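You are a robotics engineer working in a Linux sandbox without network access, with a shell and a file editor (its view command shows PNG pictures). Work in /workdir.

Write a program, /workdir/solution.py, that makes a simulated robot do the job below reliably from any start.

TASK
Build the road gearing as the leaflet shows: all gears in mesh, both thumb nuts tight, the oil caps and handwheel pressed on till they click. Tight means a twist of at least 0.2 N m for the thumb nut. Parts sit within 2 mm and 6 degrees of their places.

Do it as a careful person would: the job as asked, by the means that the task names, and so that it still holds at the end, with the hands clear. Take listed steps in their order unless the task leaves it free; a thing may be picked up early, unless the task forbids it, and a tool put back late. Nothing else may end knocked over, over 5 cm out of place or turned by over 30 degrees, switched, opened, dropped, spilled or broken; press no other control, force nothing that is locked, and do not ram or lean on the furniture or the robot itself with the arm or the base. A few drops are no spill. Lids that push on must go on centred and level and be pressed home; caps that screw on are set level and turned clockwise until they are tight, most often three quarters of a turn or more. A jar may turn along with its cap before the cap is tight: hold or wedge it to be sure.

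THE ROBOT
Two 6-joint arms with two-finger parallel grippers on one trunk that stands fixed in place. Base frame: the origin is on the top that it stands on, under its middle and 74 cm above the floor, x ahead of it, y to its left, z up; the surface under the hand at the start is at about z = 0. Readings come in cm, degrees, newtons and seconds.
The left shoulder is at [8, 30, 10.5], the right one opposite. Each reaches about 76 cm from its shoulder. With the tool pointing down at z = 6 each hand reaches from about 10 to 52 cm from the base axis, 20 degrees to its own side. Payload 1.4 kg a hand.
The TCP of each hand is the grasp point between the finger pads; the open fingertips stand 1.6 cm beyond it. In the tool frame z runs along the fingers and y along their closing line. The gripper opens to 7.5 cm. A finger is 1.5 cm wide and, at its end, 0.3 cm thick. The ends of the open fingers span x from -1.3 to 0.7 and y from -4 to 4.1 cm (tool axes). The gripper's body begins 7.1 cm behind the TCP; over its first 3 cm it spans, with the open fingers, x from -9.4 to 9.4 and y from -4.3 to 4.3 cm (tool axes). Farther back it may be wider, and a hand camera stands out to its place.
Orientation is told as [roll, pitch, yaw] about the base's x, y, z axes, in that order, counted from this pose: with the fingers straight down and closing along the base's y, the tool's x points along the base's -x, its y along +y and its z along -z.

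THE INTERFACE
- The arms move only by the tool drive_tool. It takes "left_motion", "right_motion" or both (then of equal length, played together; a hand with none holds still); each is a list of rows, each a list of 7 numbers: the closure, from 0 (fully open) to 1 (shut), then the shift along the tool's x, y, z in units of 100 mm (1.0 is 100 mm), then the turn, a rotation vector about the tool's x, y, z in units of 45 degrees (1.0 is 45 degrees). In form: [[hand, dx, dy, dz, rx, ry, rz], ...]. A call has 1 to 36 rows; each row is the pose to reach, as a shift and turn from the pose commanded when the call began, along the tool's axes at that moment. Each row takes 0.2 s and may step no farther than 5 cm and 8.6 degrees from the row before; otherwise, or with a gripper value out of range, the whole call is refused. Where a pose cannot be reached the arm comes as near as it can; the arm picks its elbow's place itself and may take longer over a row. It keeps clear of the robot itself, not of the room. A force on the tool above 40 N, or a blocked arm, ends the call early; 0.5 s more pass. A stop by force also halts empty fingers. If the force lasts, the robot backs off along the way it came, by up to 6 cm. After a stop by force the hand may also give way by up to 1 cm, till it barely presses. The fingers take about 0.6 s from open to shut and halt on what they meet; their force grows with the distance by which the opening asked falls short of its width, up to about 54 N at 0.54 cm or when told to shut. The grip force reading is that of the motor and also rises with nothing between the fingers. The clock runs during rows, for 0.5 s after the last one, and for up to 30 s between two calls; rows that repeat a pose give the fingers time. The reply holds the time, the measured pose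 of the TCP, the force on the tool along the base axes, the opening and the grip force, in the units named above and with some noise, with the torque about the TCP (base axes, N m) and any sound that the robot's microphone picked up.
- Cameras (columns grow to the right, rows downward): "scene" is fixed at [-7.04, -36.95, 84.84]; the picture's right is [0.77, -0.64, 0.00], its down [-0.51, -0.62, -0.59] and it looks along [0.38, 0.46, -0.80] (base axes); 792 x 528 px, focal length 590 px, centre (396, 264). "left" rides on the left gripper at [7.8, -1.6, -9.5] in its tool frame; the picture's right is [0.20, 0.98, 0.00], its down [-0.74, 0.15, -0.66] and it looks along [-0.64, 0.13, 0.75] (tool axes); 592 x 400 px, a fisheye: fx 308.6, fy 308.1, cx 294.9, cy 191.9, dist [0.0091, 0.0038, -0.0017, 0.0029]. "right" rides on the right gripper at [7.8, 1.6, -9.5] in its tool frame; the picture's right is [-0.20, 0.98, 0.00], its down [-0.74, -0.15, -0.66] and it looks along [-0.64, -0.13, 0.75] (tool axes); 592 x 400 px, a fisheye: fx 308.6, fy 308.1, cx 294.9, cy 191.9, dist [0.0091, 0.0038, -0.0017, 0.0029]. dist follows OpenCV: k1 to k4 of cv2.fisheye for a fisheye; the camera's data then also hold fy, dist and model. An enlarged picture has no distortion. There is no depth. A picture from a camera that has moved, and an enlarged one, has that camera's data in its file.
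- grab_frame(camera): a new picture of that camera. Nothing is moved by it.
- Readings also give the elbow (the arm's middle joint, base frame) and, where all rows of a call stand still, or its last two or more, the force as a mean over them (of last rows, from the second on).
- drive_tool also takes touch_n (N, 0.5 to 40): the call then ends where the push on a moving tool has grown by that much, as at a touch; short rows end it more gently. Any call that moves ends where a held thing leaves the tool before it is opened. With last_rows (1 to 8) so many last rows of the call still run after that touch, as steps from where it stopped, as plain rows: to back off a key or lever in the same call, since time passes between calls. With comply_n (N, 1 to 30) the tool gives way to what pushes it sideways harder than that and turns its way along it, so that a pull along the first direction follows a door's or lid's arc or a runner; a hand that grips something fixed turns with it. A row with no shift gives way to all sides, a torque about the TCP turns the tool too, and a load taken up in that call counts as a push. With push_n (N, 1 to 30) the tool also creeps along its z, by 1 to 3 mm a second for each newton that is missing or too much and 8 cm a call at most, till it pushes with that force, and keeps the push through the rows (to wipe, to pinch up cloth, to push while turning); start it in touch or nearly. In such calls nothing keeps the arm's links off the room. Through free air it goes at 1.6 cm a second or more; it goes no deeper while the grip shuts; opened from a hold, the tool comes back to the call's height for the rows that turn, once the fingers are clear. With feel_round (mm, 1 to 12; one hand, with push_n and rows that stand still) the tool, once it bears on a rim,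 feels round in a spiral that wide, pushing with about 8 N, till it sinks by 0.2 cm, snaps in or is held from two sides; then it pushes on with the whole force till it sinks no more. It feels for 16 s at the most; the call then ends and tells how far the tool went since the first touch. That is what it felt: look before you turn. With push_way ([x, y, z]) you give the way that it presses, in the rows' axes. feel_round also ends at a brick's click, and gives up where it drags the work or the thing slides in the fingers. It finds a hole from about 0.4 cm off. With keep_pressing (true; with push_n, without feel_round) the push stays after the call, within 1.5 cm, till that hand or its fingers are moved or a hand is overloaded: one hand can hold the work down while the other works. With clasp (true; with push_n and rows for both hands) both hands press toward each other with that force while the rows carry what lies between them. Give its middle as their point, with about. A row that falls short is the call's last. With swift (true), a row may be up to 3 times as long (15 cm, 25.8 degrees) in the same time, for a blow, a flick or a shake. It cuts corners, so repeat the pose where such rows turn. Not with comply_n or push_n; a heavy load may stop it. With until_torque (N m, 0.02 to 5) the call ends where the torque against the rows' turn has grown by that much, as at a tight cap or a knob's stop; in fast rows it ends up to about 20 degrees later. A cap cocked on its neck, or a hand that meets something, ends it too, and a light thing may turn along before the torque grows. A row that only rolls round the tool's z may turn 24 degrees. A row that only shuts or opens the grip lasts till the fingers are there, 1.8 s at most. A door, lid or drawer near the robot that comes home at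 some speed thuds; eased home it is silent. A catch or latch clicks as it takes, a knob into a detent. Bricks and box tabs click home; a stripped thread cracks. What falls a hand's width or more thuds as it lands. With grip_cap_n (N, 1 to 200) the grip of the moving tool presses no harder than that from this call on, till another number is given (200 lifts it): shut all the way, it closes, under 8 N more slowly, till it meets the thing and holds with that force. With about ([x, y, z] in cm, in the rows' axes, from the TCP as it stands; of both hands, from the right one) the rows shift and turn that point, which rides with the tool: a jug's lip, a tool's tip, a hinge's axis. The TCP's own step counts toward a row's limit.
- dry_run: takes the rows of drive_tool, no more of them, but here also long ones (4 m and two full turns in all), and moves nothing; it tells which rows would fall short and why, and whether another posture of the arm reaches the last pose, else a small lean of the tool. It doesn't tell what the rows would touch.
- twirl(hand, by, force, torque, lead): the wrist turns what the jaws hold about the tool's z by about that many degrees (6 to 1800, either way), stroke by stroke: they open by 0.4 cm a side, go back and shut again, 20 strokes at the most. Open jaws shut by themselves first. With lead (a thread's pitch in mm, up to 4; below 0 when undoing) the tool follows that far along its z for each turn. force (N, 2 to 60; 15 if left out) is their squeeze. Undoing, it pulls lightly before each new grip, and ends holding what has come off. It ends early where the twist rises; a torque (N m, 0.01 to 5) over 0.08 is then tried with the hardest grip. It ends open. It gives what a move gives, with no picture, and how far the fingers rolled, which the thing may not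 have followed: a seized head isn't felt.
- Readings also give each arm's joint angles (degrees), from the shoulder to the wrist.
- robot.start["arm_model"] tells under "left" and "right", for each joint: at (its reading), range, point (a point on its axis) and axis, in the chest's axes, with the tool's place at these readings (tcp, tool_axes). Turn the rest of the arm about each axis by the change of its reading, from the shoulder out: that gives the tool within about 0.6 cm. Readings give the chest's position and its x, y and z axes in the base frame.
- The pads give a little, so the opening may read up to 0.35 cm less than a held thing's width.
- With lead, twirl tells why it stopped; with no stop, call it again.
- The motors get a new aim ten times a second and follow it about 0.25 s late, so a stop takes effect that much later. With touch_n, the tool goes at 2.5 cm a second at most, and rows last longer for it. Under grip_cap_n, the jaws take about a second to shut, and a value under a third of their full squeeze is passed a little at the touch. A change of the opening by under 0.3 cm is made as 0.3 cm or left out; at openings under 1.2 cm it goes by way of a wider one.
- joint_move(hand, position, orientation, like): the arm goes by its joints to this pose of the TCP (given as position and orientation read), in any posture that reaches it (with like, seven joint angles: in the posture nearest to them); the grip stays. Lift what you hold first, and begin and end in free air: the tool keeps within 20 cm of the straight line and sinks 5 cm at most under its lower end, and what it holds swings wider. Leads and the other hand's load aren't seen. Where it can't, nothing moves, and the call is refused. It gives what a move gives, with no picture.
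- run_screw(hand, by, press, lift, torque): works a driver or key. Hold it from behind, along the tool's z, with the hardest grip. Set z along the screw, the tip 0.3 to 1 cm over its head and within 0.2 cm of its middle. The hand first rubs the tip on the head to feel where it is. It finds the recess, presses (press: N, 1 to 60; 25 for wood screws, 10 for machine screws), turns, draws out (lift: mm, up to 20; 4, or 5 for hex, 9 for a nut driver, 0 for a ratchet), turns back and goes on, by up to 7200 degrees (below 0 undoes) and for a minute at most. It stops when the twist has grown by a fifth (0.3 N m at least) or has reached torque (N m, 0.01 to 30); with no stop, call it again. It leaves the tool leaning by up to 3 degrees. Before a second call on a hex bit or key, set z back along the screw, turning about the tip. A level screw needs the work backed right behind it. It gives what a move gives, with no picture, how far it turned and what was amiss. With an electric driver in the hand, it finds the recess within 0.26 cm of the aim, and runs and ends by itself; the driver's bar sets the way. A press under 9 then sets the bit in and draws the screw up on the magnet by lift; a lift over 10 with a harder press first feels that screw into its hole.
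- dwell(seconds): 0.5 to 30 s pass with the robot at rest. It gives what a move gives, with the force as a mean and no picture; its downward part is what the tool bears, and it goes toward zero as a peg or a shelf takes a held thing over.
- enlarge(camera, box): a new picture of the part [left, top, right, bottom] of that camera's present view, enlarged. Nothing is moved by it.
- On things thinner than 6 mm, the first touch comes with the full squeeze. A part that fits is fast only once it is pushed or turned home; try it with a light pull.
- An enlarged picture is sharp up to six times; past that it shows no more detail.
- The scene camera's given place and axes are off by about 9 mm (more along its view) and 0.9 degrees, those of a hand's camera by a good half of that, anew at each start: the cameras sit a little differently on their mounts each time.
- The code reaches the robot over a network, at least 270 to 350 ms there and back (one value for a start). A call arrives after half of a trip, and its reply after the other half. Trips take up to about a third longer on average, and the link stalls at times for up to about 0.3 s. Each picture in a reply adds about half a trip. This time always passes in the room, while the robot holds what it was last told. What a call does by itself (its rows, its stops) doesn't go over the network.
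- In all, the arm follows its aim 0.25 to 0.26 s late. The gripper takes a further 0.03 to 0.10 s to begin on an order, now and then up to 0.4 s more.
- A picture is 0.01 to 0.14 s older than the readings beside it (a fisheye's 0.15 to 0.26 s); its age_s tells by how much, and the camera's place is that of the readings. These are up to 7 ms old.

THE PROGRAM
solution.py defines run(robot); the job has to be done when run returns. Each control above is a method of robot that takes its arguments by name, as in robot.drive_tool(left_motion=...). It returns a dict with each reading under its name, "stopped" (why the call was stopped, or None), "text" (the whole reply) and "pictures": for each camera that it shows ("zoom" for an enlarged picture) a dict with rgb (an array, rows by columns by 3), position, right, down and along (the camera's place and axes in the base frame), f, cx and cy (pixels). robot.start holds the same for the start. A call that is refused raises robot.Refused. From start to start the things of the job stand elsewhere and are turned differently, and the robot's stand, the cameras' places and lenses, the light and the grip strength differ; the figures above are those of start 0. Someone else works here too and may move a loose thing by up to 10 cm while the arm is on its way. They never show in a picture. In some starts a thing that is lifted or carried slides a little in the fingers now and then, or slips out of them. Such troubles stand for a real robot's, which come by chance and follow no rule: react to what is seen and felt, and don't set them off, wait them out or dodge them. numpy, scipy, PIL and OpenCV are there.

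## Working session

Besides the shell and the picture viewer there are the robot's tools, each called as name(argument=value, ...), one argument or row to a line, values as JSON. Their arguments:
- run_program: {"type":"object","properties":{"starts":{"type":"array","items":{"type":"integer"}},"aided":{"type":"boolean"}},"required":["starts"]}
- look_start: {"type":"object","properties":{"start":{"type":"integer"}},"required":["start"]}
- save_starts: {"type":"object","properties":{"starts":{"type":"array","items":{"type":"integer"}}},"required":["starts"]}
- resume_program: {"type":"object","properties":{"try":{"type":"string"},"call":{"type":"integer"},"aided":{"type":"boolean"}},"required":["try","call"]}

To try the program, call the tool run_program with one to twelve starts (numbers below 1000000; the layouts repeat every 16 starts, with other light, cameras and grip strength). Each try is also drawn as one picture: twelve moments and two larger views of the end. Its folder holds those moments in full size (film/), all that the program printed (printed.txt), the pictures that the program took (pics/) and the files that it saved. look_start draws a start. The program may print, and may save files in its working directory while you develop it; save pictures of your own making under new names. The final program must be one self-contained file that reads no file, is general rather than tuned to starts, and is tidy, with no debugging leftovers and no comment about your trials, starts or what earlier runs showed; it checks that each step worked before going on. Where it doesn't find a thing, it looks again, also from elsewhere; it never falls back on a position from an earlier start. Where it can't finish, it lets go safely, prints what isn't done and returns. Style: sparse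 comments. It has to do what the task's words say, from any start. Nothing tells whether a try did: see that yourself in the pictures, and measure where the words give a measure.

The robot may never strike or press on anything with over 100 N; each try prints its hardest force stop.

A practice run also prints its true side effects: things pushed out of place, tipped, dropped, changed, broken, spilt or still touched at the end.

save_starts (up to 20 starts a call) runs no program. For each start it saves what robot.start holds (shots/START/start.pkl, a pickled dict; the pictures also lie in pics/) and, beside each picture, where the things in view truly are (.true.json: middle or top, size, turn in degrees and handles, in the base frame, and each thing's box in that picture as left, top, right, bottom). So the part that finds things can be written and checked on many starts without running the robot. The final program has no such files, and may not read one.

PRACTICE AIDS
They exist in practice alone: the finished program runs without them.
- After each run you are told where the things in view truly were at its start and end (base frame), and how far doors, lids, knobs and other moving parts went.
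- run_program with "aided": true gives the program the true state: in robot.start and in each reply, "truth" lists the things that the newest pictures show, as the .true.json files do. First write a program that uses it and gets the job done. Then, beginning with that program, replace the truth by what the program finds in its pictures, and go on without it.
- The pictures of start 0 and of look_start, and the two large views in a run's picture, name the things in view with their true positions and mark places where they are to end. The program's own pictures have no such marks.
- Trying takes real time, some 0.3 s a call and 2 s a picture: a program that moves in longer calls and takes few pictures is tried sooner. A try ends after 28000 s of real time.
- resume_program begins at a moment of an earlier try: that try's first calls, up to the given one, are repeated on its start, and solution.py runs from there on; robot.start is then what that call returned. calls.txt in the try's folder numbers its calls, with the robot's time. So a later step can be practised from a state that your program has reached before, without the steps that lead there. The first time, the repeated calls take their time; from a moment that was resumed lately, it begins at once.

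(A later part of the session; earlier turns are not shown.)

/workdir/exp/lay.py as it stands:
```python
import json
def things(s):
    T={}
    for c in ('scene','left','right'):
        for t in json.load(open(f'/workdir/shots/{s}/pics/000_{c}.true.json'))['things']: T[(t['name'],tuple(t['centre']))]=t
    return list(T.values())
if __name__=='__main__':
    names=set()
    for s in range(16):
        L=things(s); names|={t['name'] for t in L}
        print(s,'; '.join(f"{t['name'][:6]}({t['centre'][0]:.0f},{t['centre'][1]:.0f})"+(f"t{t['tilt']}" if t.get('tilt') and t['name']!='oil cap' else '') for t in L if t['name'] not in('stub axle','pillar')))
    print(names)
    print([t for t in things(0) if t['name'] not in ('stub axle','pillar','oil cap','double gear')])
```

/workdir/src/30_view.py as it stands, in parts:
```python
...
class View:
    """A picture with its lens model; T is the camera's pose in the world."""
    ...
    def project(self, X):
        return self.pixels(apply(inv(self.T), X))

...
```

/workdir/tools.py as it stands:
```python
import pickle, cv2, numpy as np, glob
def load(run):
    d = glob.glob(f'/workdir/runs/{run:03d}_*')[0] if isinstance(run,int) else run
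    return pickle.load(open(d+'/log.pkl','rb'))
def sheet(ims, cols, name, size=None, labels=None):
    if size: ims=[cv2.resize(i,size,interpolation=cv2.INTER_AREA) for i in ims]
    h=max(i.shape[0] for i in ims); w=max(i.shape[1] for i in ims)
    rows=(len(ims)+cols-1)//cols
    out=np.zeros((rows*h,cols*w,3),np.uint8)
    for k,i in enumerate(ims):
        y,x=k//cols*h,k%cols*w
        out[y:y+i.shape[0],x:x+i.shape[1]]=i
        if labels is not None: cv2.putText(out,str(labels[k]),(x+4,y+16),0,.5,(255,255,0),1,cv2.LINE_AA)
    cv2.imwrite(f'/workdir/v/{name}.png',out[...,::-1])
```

```bash
cd /workdir
cat > exp/scn.py <<'E'
import pickle, cv2, numpy as np
from lay import things
STARTS=(0,1,2,3,4,5,6,7,10,11,14,15)
def un(p): return dict(p,rgb=cv2.imdecode(p['rgb'],1))
class Scene:
    def __init__(self,s):
        D=pickle.load(open(f'/workdir/runs/016_start{s}/scene.pkl','rb')); d=D['views'][0]; self.Q=d['Q']
        self.start=dict(D['start'],pictures={c:un(p) for c,p in D['first'].items()}); self.whole=un(d['whole'])
        self.big=cv2.resize(self.whole['rgb'],None,fx=6,fy=6,interpolation=cv2.INTER_CUBIC)
        for (l,t,r,b),p in d['tiles']: self.big[6*t:6*b,6*l:6*r]=un(p)['rgb']
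        T={}
        for t in things(s)+d['reply']['truth']+D['start']['truth']: T[t['name'],round(t['centre'][0]),round(t['centre'][1])]=t
        self.truth=list(T.values()); self.calls=0
    def grab_frame(self,camera): return dict(pictures={'scene':self.whole})
    def enlarge(self,camera,box):
        l,t,r,b=box; k=min(792/(r-l),528/(b-t),99); w=self.whole; self.calls+=1
        im=cv2.resize(self.big[6*t:6*b,6*l:6*r],(round(k*(r-l)),round(k*(b-t))),interpolation=cv2.INTER_AREA if k<6 else cv2.INTER_CUBIC)
        return dict(pictures={'zoom':dict(w,rgb=im,f=w['f']*k,cx=(w['cx']-l)*k,cy=(w['cy']-t)*k)})
E
./py -c "
from dev import *; from scn import *
ims=[]
for s,c in ((6,(24,-8)),(10,(36,-2)),(11,(18,-6)),(15,(28,-8))):
    S=Scene(s); v=View(S.whole); u=v.project(np.array([*c,0.])).astype(int); l,t=np.clip(u-[165,125],0,[792-330,528-250])
    ims.append(S.enlarge('scene',[l,t,l+330,t+250])['pictures']['zoom']['rgb'])
sheet(ims,2,'a')"
```

```text
(no output)
```

```bash
cd /workdir && wc -l src/*.py exp/*.py && cat mk py show
```

```text
   124 src/10_math.py
    43 src/20_kin.py
    93 src/25_solid.py
   204 src/30_view.py
    54 src/40_bed.py
   195 src/45_parts.py
   243 src/50_arm.py
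   165 src/55_plan.py
   172 src/60_hands.py
    48 src/base0.py
    62 src/cam.py
    56 src/kin0.py
     4 exp/a1.py
    11 exp/a10.py
    15 exp/a11.py
    10 exp/a12.py
    24 exp/a13.py
    34 exp/a14.py
    11 exp/a15.py
    10 exp/a2.py
    18 exp/a3.py
    20 exp/a4.py
    13 exp/a5.py
    23 exp/a6.py
    11 exp/a7.py
    19 exp/a8.py
    10 exp/a9.py
     6 exp/b1.py
    29 exp/b2.py
    57 exp/b3.py
     3 exp/b4.py
     5 exp/b5.py
    74 exp/ba.py
    32 exp/ba2.py
    62 exp/ba3.py
    24 exp/c1.py
    46 exp/devlib.py
    19 exp/e1.py
    23 exp/e2.py
    27 exp/e3.py
    46 exp/e4.py
    57 exp/e5.py
    26 exp/e6.py
    39 exp/ffit.py
    17 exp/k1.py
    48 exp/kfit.py
    36 exp/kfit2.py
    13 exp/lay.py
   107 exp/m1.py
   129 exp/m2.py
   152 exp/m3.py
    35 exp/mock.py
    55 exp/prof.py
    15 exp/s1.py
    18 exp/scn.py
     5 exp/t0.py
    14 exp/t1.py
    16 exp/t3.py
  2927 total
#!/bin/bash
cd /workdir; cat src/[0-9]*.py exp/devlib.py "$@" > solution.py; python3 -m py_compile solution.py
#!/bin/bash
cd /workdir; PYTHONPATH=$PYTHONPATH:/workdir:/workdir/exp OMP_NUM_THREADS=1 OPENBLAS_NUM_THREADS=1 python3 "$@"
#!/bin/bash
# ./show RUNDIR "1 2 3" [cols] [size]
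cd /workdir; ./py -c "
from dev import *
show('/workdir/runs/$1',[int(x) for x in '$2'.split()],'a',${3:-4},${4:-440})"
```

View /workdir/v/a.png

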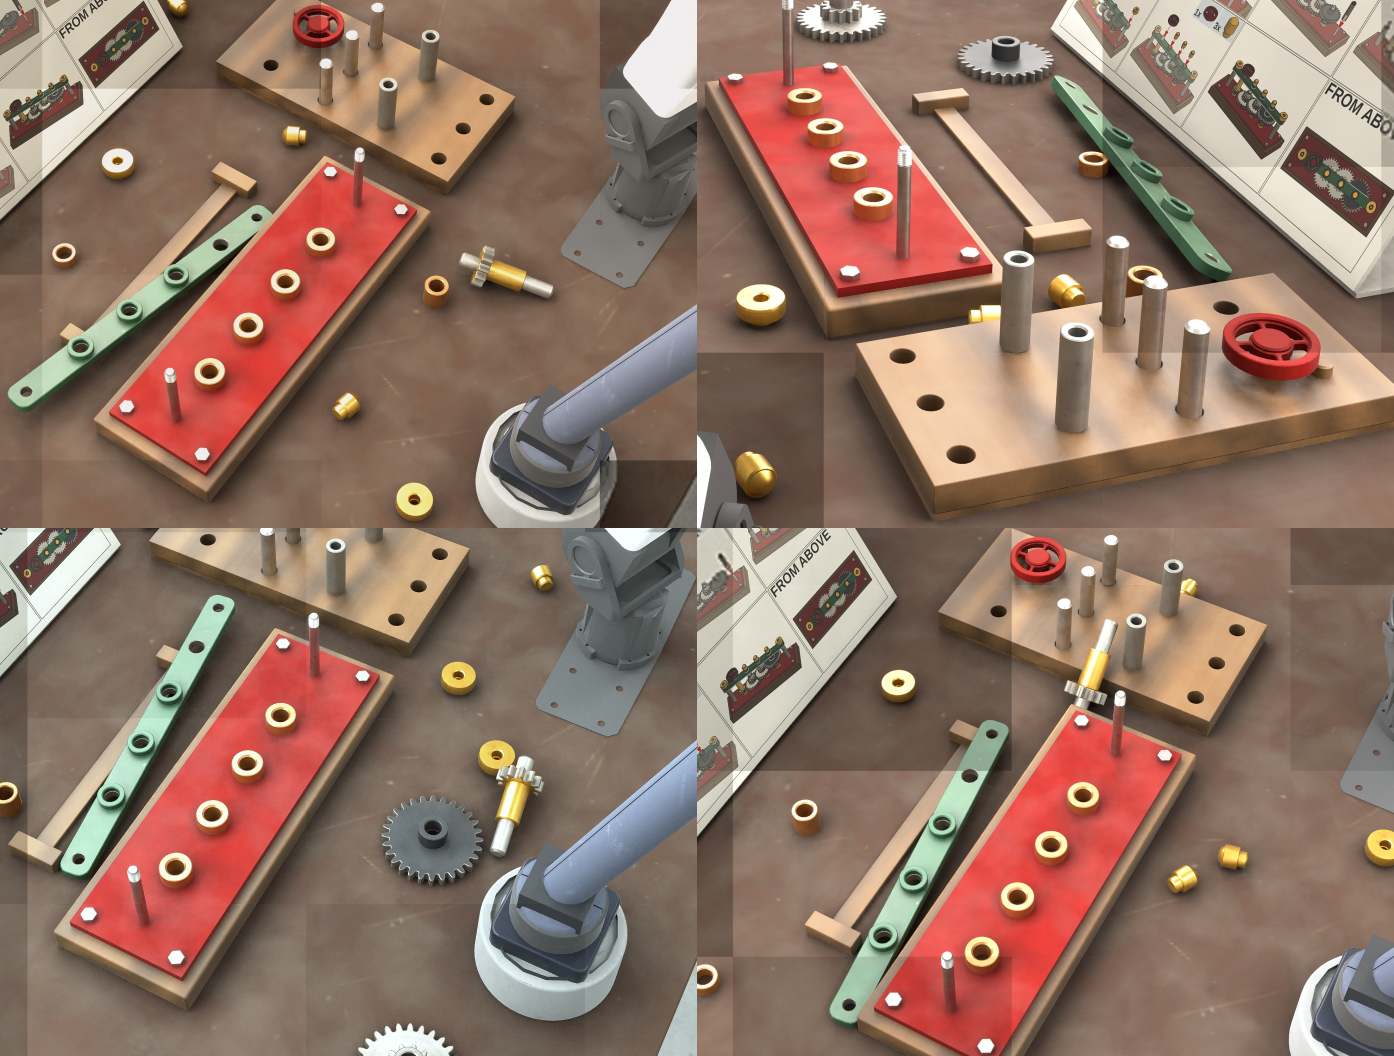

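```bash
cd /workdir && cat src/10_math.py src/20_kin.py src/25_solid.py src/30_view.py
```

```text
"""Builds the road gearing of the leaflet with two arms and their hand cameras.

Lengths are in cm. The world frame lies on the table under the middle of the bed plate,
with y along the row of bushes toward the pinion end.
"""
import copy
import functools
import itertools
from dataclasses import dataclass, field

import cv2
import numpy as np
from scipy.ndimage import gaussian_filter1d
from scipy.spatial.transform import Rotation

cv2.setNumThreads(1)
EX, EY, EZ = np.eye(3)
DOWN = np.diag([-1.0, 1.0, -1.0])
DEG = np.pi / 180


class Trouble(Exception):
    """A step did not work."""


# ---------------------------------------------------------------- geometry

def norm(v):
    return np.linalg.norm(v, axis=-1)


def unit(v):
    v = np.asarray(v, float)
    return v / np.maximum(norm(v), 1e-12)[..., None]


def rot(v):
    v = np.asarray(v, float)
    if v.ndim == 1:
        return cv2.Rodrigues(v)[0]
    return Rotation.from_rotvec(v.reshape(-1, 3)).as_matrix().reshape(v.shape + (3,))


def spin(axis, angle):
    return rot(np.multiply.outer(angle, axis))


def rotvec(R):
    return Rotation.from_matrix(R).as_rotvec()


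def pose(R=np.eye(3), p=(0, 0, 0)):
    R, p = np.asarray(R, float), np.asarray(p, float)
    T = np.zeros(np.broadcast_shapes(R.shape[:-2], p.shape[:-1]) + (4, 4))
    T[..., :3, :3], T[..., :3, 3], T[..., 3, 3] = R, p, 1
    return T


def inv(T):
    R = np.swapaxes(T[..., :3, :3], -1, -2)
    return pose(R, -(R @ T[..., :3, 3:])[..., 0])


def apply(T, X):
    X = np.asarray(X, float)
    if X.ndim == 1:
        return T[..., :3, :3] @ X + T[..., :3, 3]
    return X @ np.swapaxes(T[..., :3, :3], -1, -2) + T[..., None, :3, 3]


def twist(d):
    d = np.asarray(d, float)
    return pose(rot(d[..., 3:]), d[..., :3])


def untwist(T):
    return np.concatenate([T[..., :3, 3], rotvec(T[..., :3, :3])], -1)


def shifted(T, v):
    return pose(p=v) @ T


def turned(T, about, axis, angle):
    return pose(p=about) @ pose(spin(axis, angle)) @ pose(p=-np.asarray(about, float)) @ T


def aligning(a, b):
    c = np.cross(a, b)
    s = norm(c)
    if s < 1e-9:
        return np.eye(3) if np.dot(a, b) > 0 else spin(unit(np.cross(a, [0.6, 0.8, 0.0])), np.pi)
    return rot(c / s * np.arctan2(s, np.dot(a, b)))


def angle_between(a, b):
    return np.arccos(np.clip(np.dot(unit(a), unit(b)), -1, 1))


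def wrap(a, period=2 * np.pi):
    return (a + period / 2) % period - period / 2


def heading(v):
    return np.arctan2(v[..., 1], v[..., 0])


def ring(a):
    return np.stack([np.cos(a), np.sin(a), np.zeros_like(a)], -1)


def around(n):
    return np.arange(n) * (2 * np.pi / n)


def grid(*axes):
    return np.stack(np.meshgrid(*axes, indexing='ij'), -1).reshape(-1, len(axes))


def tool_pose(p, yaw, pitch=0.0):
    """Fingers down, then pitched about their closing line (below 0: the camera goes lower)."""
    return pose(spin(EZ, yaw) @ spin(EY, pitch) @ DOWN, p)


# ---------------------------------------------------------------- kinematics

UPPER, FORE, BEND, WRIST, SHOULDER = 26.4, 25.224, 13.76 * DEG, 7.4, 2.0
TCP = np.array([4.4, 0.0, 16.63])


def joints_to_pose(q):
    """Tool pose in the frame of the arm's first joint."""
    q0, q1, q2, q3, q4, q5 = np.moveaxis(np.asarray(q, float), -1, 0)
    a, b = q1 + q2 - BEND, q1 + q2 + q3
    r = SHOULDER + UPPER * np.sin(q1) + FORE * np.sin(a) + WRIST * np.sin(b)
    z = UPPER * np.cos(q1) + FORE * np.cos(a) + WRIST * np.cos(b)
    R = spin(EZ, q0) @ spin(EY, b - np.pi) @ spin(EX, q4) @ spin(EZ, q5) @ DOWN
    return pose(R, np.stack([r * np.cos(q0), r * np.sin(q0), z], -1) + R @ TCP)


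def pose_to_joints(T):
    W = T[..., :3, 3] - T[..., :3, :3] @ TCP
    q0 = heading(W)
    R = spin(EZ, -q0) @ T[..., :3, :3] @ DOWN
    b = np.arctan2(R[..., 0, 2], R[..., 2, 2])
    q4 = -np.arcsin(np.clip(R[..., 1, 2], -1, 1))
    q5 = np.arctan2(R[..., 1, 0], R[..., 1, 1])
    r, z = norm(W[..., :2]) - SHOULDER + WRIST * np.sin(b), W[..., 2] + WRIST * np.cos(b)
    c = (r * r + z * z - UPPER ** 2 - FORE ** 2) / (2 * UPPER * FORE)
    e = np.arccos(np.where(np.abs(c) < 1, c, np.nan))
    q1 = np.arctan2(r, z) - np.arctan2(FORE * np.sin(e), UPPER + FORE * np.cos(e))
    return np.stack([q0, q1, e + BEND, b + np.pi - q1 - e - BEND, q4, q5], -1)


def limb_points(q):
    """Points along the upper arm, the forearm and the wrist."""
    q0, q1, q2, q3 = np.moveaxis(np.asarray(q, float), -1, 0)[:4]
    out, points = ring(q0), []
    p = SHOULDER * out
    for angle, length, marks in ((q1, UPPER, (0.6, 0.8, 1)), (q1 + q2 - BEND, FORE, (0.2, 0.4, 0.6, 0.8, 1)),
                                 (q1 + q2 + q3, WRIST, (0.5, 1))):
        link = length * (np.sin(angle)[..., None] * out + np.cos(angle)[..., None] * EZ)
        points += [p + m * link for m in marks]
        p = p + link
    return np.stack(points, -2)


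# ---------------------------------------------------------------- solids

def slab(middle, half, corner=0.0):
    """An upright box with rounded corners, as a row of a Solid."""
    return pose(p=middle), np.array([*half, corner], float)


def drum(radius, low, high, x=0.0, y=0.0):
    return slab([x, y, (low + high) / 2], [radius, radius, (high - low) / 2], radius)


class Solid:
    """A union of slabs."""

    def __init__(self, slabs):
        self.slabs = list(slabs)
        self.T = np.array([s[0] for s in self.slabs]).reshape(-1, 4, 4)
        self.size = np.array([s[1] for s in self.slabs]).reshape(-1, 4)

    def __add__(self, other):
        return Solid(self.slabs + other.slabs)

    def at(self, T):
        return Solid(zip(T @ self.T, self.size))

    def corners(self):
        for T, (x, y, z, r) in zip(self.T, self.size):
            n = ring(around(12) + 0.26)
            rim = np.sign(n) * [x - r, y - r, 0] + 1.03 * r * n
            yield apply(T, np.concatenate([rim - z * EZ, rim + z * EZ]))

    def distance(self, X, far=6.0):
        """Signed distance of the points X, up to far."""
        P = np.asarray(X, np.float32).reshape(-1, 3).T.copy()
        out = np.full(P.shape[1], far, np.float32)
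        reach = (np.abs(self.T[:, :3, :3]) @ self.size[:, :3, None])[..., 0] + far
        low, high = self.T[:, :3, 3] - reach, self.T[:, :3, 3] + reach
        for k in np.flatnonzero((low < P.max(1)).all(1) & (high > P.min(1)).all(1)):
            near = np.flatnonzero((P[2] < high[k, 2]) & (P[1] > low[k, 1]) & (P[1] < high[k, 1])
                                  & (P[0] > low[k, 0]) & (P[0] < high[k, 0]))
            T, (x, y, z, r) = self.T[k].astype(np.float32), self.size[k].astype(np.float32)
            a, b, c = np.abs(T[:3, :3].T @ (P[:, near] - T[:3, 3:]))
            out[near] = np.minimum(out[near], corner_distance(corner_distance(a - x + r, b - y + r) - r, c - z))
        return out.reshape(np.shape(X)[:-1])


def corner_distance(a, b):
    return np.sqrt(np.maximum(a, 0) ** 2 + np.maximum(b, 0) ** 2) + np.minimum(np.maximum(a, b), 0)


# ---------------------------------------------------------------- the hand, in the tool frame

FULL_GAP, TIP, FRONT = 7.5, 1.6, 0.63


def finger_back(z):
    return np.interp(z, [-5.4, -4.8, -3.7, -2, 0, TIP], [-9.6, -7.5, -5.6, -3.7, -1.9, -0.55])


def finger_thickness(z):
    return np.interp(z, [-4.8, -3.5, -1.18, 1.5], [2.25, 1.75, 0.772, 0.29])


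def in_fingers(X, gap, margin):
    x, y, z = X[..., 0], np.abs(X[..., 1]) - gap / 2, X[..., 2]
    return ((z < TIP + margin) & (x < FRONT + margin) & (x > finger_back(z) - margin)
            & ((y > -margin) | (z < -6.3)) & (y < finger_thickness(z) + margin))


def hand_hulls(gap):
    """Convex pieces that cover what the hand's camera sees of the hand."""
    for side in (-1, 1):
        for levels in ((TIP, -1.2), (-1.2, -3.7), (-3.7, -5.4, -6.6)):
            yield np.array([[x, side * (gap / 2 + t), z] for z in levels
                            for x in (FRONT, finger_back(z)) for t in (0, finger_thickness(z))])
    yield grid([-9.6, 1.0], np.linspace(-6.5, 6.5, 5), [-6.3, -9.0])


def hand_balls(gap):
    """Rows of x, y, z and radius that fill the fingers, the gripper's body and the camera."""
    balls = []
    for z in (1.45, 1.0, 0.5, 0.0, -0.6, -1.3, -2.1, -3.0, -4.0, -5.0, -6.0):
        r = finger_thickness(z) / 2
        a, b = finger_back(z + 0.7 * r) + r, FRONT - r
        xs = np.linspace(a, b, int((b - a) / max(0.45, 1.4 * r)) + 2)
        balls.append(grid(xs, [-gap / 2 - r, gap / 2 + r], [z], [r]))
    balls.append(grid(np.linspace(-8.4, -0.6, 5), np.linspace(-3.2, 3.2, 4), [-7.9], [1.4]))
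    balls.append(grid([-4.4], [0], [-11.5, -14, -17], [3.6]))
    balls.append(grid([1, 3, 5], [0], [-11.5], [1.6]))
    balls.append(grid([8.3], [-1.3, 1.3], [-10.2], [2.0]))
    return np.concatenate(balls)


# ---------------------------------------------------------------- pictures

class View:
    """A picture with its lens model; T is the camera's pose in the world."""

    def __init__(self, pic):
        self.img = np.asarray(pic['rgb'], np.float32)
        self.h, self.w = self.img.shape[:2]
        u, _, vt = np.linalg.svd(np.array([pic['right'], pic['down'], pic['along']], float).T)
        self.read = self.T = pose(u @ vt, pic['position'])
        self.f = np.array([pic['f'], pic.get('fy', pic['f'])], float)
        self.k = np.array(pic['dist'], float) if pic.get('model') == 'fisheye' else None
        self.c = np.array([pic['cx'], pic['cy']], float) - 0.5
        self.hidden = np.zeros((self.h, self.w), np.uint8)
        self.tensors = {}

    def pixels(self, P):
        if self.k is None:
            return self.c + self.f * P[..., :2] / np.maximum(P[..., 2:], 0.3)
        r = np.maximum(norm(P[..., :2]), 1e-9)
        a = np.arctan2(r, P[..., 2])
        s, k = np.minimum(a * a, 1.7), self.k
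        d = a * (1 + s * (k[0] + s * (k[1] + s * (k[2] + s * k[3]))))
        return self.c + self.f * P[..., :2] * (d / r)[..., None]

    def project(self, X):
        return self.pixels(apply(inv(self.T), X))

    def rays(self, uv):
        q = (np.asarray(uv, float) - self.c) / self.f
        if self.k is None:
            return unit(np.concatenate([q, np.ones_like(q[..., :1])], -1)) @ self.T[:3, :3].T
        d = np.maximum(norm(q), 1e-9)
        a, k = d, self.k
        for _ in range(5):
            s = a * a
            a = d / (1 + s * (k[0] + s * (k[1] + s * (k[2] + s * k[3]))))
        return np.concatenate([q * (np.sin(a) / d)[..., None], np.cos(a)[..., None]], -1) @ self.T[:3, :3].T

    def on_plane(self, uv, z):
        d = self.rays(uv)
        return self.T[:3, 3] + d * ((z - self.T[2, 3]) / np.minimum(d[..., 2:], -1e-3))

    def scale(self, X):
        """Pixels per cm at X."""
        P = apply(inv(self.T), X)
        return self.f[0] / (norm(P) if self.k is not None else max(P[2], 1.0))

    def sample(self, uv, img=None):
        img = self.img if img is None else img
        flat = np.asarray(uv, np.float32).reshape(-1, 2)
        padded = np.concatenate([flat, np.zeros((-len(flat) % 512 + 512, 2), np.float32)]).reshape(-1, 512, 2)
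        out = cv2.remap(img, padded, None, cv2.INTER_LINEAR, borderMode=cv2.BORDER_REPLICATE)
        return out.reshape((-1,) + img.shape[2:])[:len(flat)].reshape(np.shape(uv)[:-1] + img.shape[2:])

    def inside(self, uv, margin=2):
        return np.all((uv > margin) & (uv < np.array([self.w, self.h]) - 1 - margin), -1)

    def shows(self, uv, margin=2):
        return self.inside(uv, margin) & (self.sample(uv, self.hidden) == 0)

    def paint(self, mask, X, grow=0, value=1):
        """Marks the convex hull of the world points X."""
        P = apply(inv(self.T), X)
        P = P[P[:, 2] > 0.5]
        if len(P) > 2:
            hull = cv2.convexHull(np.clip(self.pixels(P), -4000, 4000).round().astype(np.int32))
            cv2.fillConvexPoly(mask, hull, value)
            if grow >= 1:
                cv2.polylines(mask, [hull], True, value, int(2 * grow))

    def cover(self, solid, grow=0):
        """The mask of the pixels that a solid covers."""
        mask = np.zeros((self.h, self.w), np.uint8)
        for X in solid.corners():
            self.paint(mask, X, grow)
        return mask

    def tensor(self, sigma):
        """Colour edge strength and direction as a doubled-angle vector."""
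        sigma = 0.7 * 1.4 ** round(np.log(max(sigma, 0.7) / 0.7) / np.log(1.4))
        if sigma not in self.tensors:
            img = cv2.GaussianBlur(np.sqrt(self.img + 8), (0, 0), sigma)
            gx, gy = (cv2.Sobel(img, cv2.CV_32F, *d, scale=sigma / 8) for d in ((1, 0), (0, 1)))
            t = np.stack([(gx * gx - gy * gy).sum(2), 2 * (gx * gy).sum(2)], 2)
            m = np.sqrt(norm(t))[..., None] + 1e-6
            self.tensors[sigma] = t / (m * (m + EDGE_LEVEL)) * (self.hidden == 0)[..., None]
        return self.tensors[sigma]


EDGE_LEVEL = 0.25


@dataclass
class Contour:
    """Points on a body's edges, their tangents, and (if known) the colour mix that falls across each."""
    X: np.ndarray
    D: np.ndarray
    mix: np.ndarray = None
    check: object = None


def image_normals(view, M, c):
    uv = view.pixels(apply(M, c.X))
    t = unit(view.pixels(apply(M, c.X + 0.01 * c.D)) - uv)
    return uv, np.stack([-t[:, 1], t[:, 0]], 1)


def trace(view, uv, n, reach, mix=None):
    """Offset along n and strength of the best edge near each point."""
    step = 0.5 if reach < 10 else 1.0
    s = np.arange(-np.ceil(reach) - 3, np.ceil(reach) + 3.01, step)
    line, t = uv[:, None] + s[None, :, None] * n[:, None], n[:, None, ::-1] * [1, -1]
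    colours = sum(view.sample(line + k * t) for k in (-1.2, 0, 1.2)) / 3
    slope = gaussian_filter1d(colours, max(0.9, reach / 8) / step, axis=1, order=1) / step
    g = norm(slope) if mix is None else -(slope * mix[:, None]).sum(2)
    peak = np.zeros_like(g, bool)
    peak[:, 1:-1] = (g[:, 1:-1] >= g[:, :-2]) & (g[:, 1:-1] >= g[:, 2:]) & (np.abs(s[1:-1]) <= reach)
    merit = np.where(peak, np.maximum(g, 0) ** (0.6 if mix is None else 1) * np.exp(-0.7 * (s / reach) ** 2), 0)
    i, k = np.clip(merit.argmax(1), 1, len(s) - 2), np.arange(len(g))
    a, b, c = g[k, i - 1], g[k, i], g[k, i + 1]
    sub = np.clip(0.5 * (a - c) / np.minimum(a - 2 * b + c, -1e-9), -1, 1)
    return s[i] + sub * step, np.where(merit[k, i] > 0, b, 0)


@dataclass
class Fit:
    T: np.ndarray
    cov: np.ndarray
    support: float
    count: int
    score: float = 0.0


def refine(view, T, frame, cov, contour, reaches, prior=None, noise=1.0):
    """Moves the body at world pose T till its edges meet the picture's; cov is of a twist in frame."""
    C, F = inv(view.T) @ frame, inv(frame) @ (T if prior is None else prior)
    d, info = untwist(inv(frame) @ T @ inv(F)), np.linalg.inv(cov)
    H, support, count = info, 0.0, 0
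    for reach in reaches:
        M = C @ twist(d) @ F
        c = contour(view.T @ M)
        uv, n = image_normals(view, M, c)
        seen = view.shows(uv, reach / 2 + 2)
        if seen.sum() < 6:
            return Fit(T, cov, 0.0, 0)
        X, uv, n = c.X[seen], uv[seen], n[seen]
        offset, strength = trace(view, uv, n, reach, None if c.mix is None else c.mix[seen])
        found = uv + offset[:, None] * n
        weight = np.clip((strength - 1.0) / (strength + 3.0), 0, 1) * view.shows(found)
        if c.check:
            weight = weight * c.check(view, found, n, seen)
        width = max(0.22 * reach, 0.4)
        for _ in range(4):
            steps = d + np.vstack([np.zeros(6), 1e-4 * np.eye(6)])
            e = ((view.pixels(apply(C @ twist(steps) @ F, X)) - found) * n).sum(-1)
            J, e = (e[1:] - e[0]).T / 1e-4, e[0]
            w = weight / (1 + (e / width) ** 2) ** 1.5 / max(noise, width) ** 2
            H = J.T @ (J * w[:, None]) + info
            d = d - np.linalg.solve(H, J.T @ (w * e) + info @ d)
        good = (weight > 0.2) & (np.abs(e) < max(0.45 * reach, 0.8))
        support, count = good.mean(), good.sum()
    return Fit(frame @ twist(d) @ F, np.linalg.inv(H), support, count)


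def edge_scores(view, poses, c, sigma):
    """How well the contour lies on edges, for each of the similar world poses."""
    M = inv(view.T) @ poses
    _, n = image_normals(view, M[len(M) // 2], c)
    uv = view.pixels(apply(M, c.X))
    doubled = np.stack([n[:, 0] ** 2 - n[:, 1] ** 2, 2 * n[:, 0] * n[:, 1]], 1)
    value = (view.sample(uv, view.tensor(sigma)) * doubled).sum(-1)
    seen = view.shows(uv)
    return (value * seen).sum(1) / (seen.sum(1) + 0.15 * len(n) + 1)


def scatter(n):
    """Evenly spread points in the cube from -1 to 1 of seven dimensions, the middle one at the centre."""
    k = np.arange(n)[:, None] - n // 2
    return (0.5 + k * [0.8191725, 0.6710436, 0.4142136, 0.7320508, 0.2360680, 0.5497005, 0.6457513]) % 1 * 2 - 1


def search(view, T, frame, c, span, count=500, roll=0.0, keep=4):
    """The pose where the contour fits best, within twists of up to span in frame and a roll about its own z."""
    F, size = inv(frame) @ T, view.scale(frame[:3, 3])
    lever = np.sqrt((norm(apply(F, c.X)) ** 2).mean())
    gain = size * np.array([1, 1, 1, lever, lever, lever, norm(c.X[:, :2]).mean()])
    seeds, span = np.zeros((1, 7)), np.append(span, roll)
    for _ in range(4):
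        widths = np.sort(2 * span * gain)[::-1]
        step = max((widths[:n].prod() / (count / len(seeds))) ** (1 / n) for n in (1, 2, 3, 4))
        d = (seeds[:, None] + scatter(count // len(seeds)) * span).reshape(-1, 7)
        poses = frame @ twist(d[:, :6]) @ F @ pose(spin(EZ, d[:, 6]))
        scores = edge_scores(view, poses, c, max(0.45 * step, 1.0))
        best, span, seeds = poses[scores.argmax()], np.minimum(span, 1.1 * step / gain), []
        if step < max(2.5, 0.05 * size):
            break
        for _ in range(keep):
            seeds.append(d[scores.argmax()])
            scores = np.where((np.abs(d - seeds[-1]) <= span + 1e-9).all(1), -9, scores)
        seeds = np.array(seeds)
    return best
```

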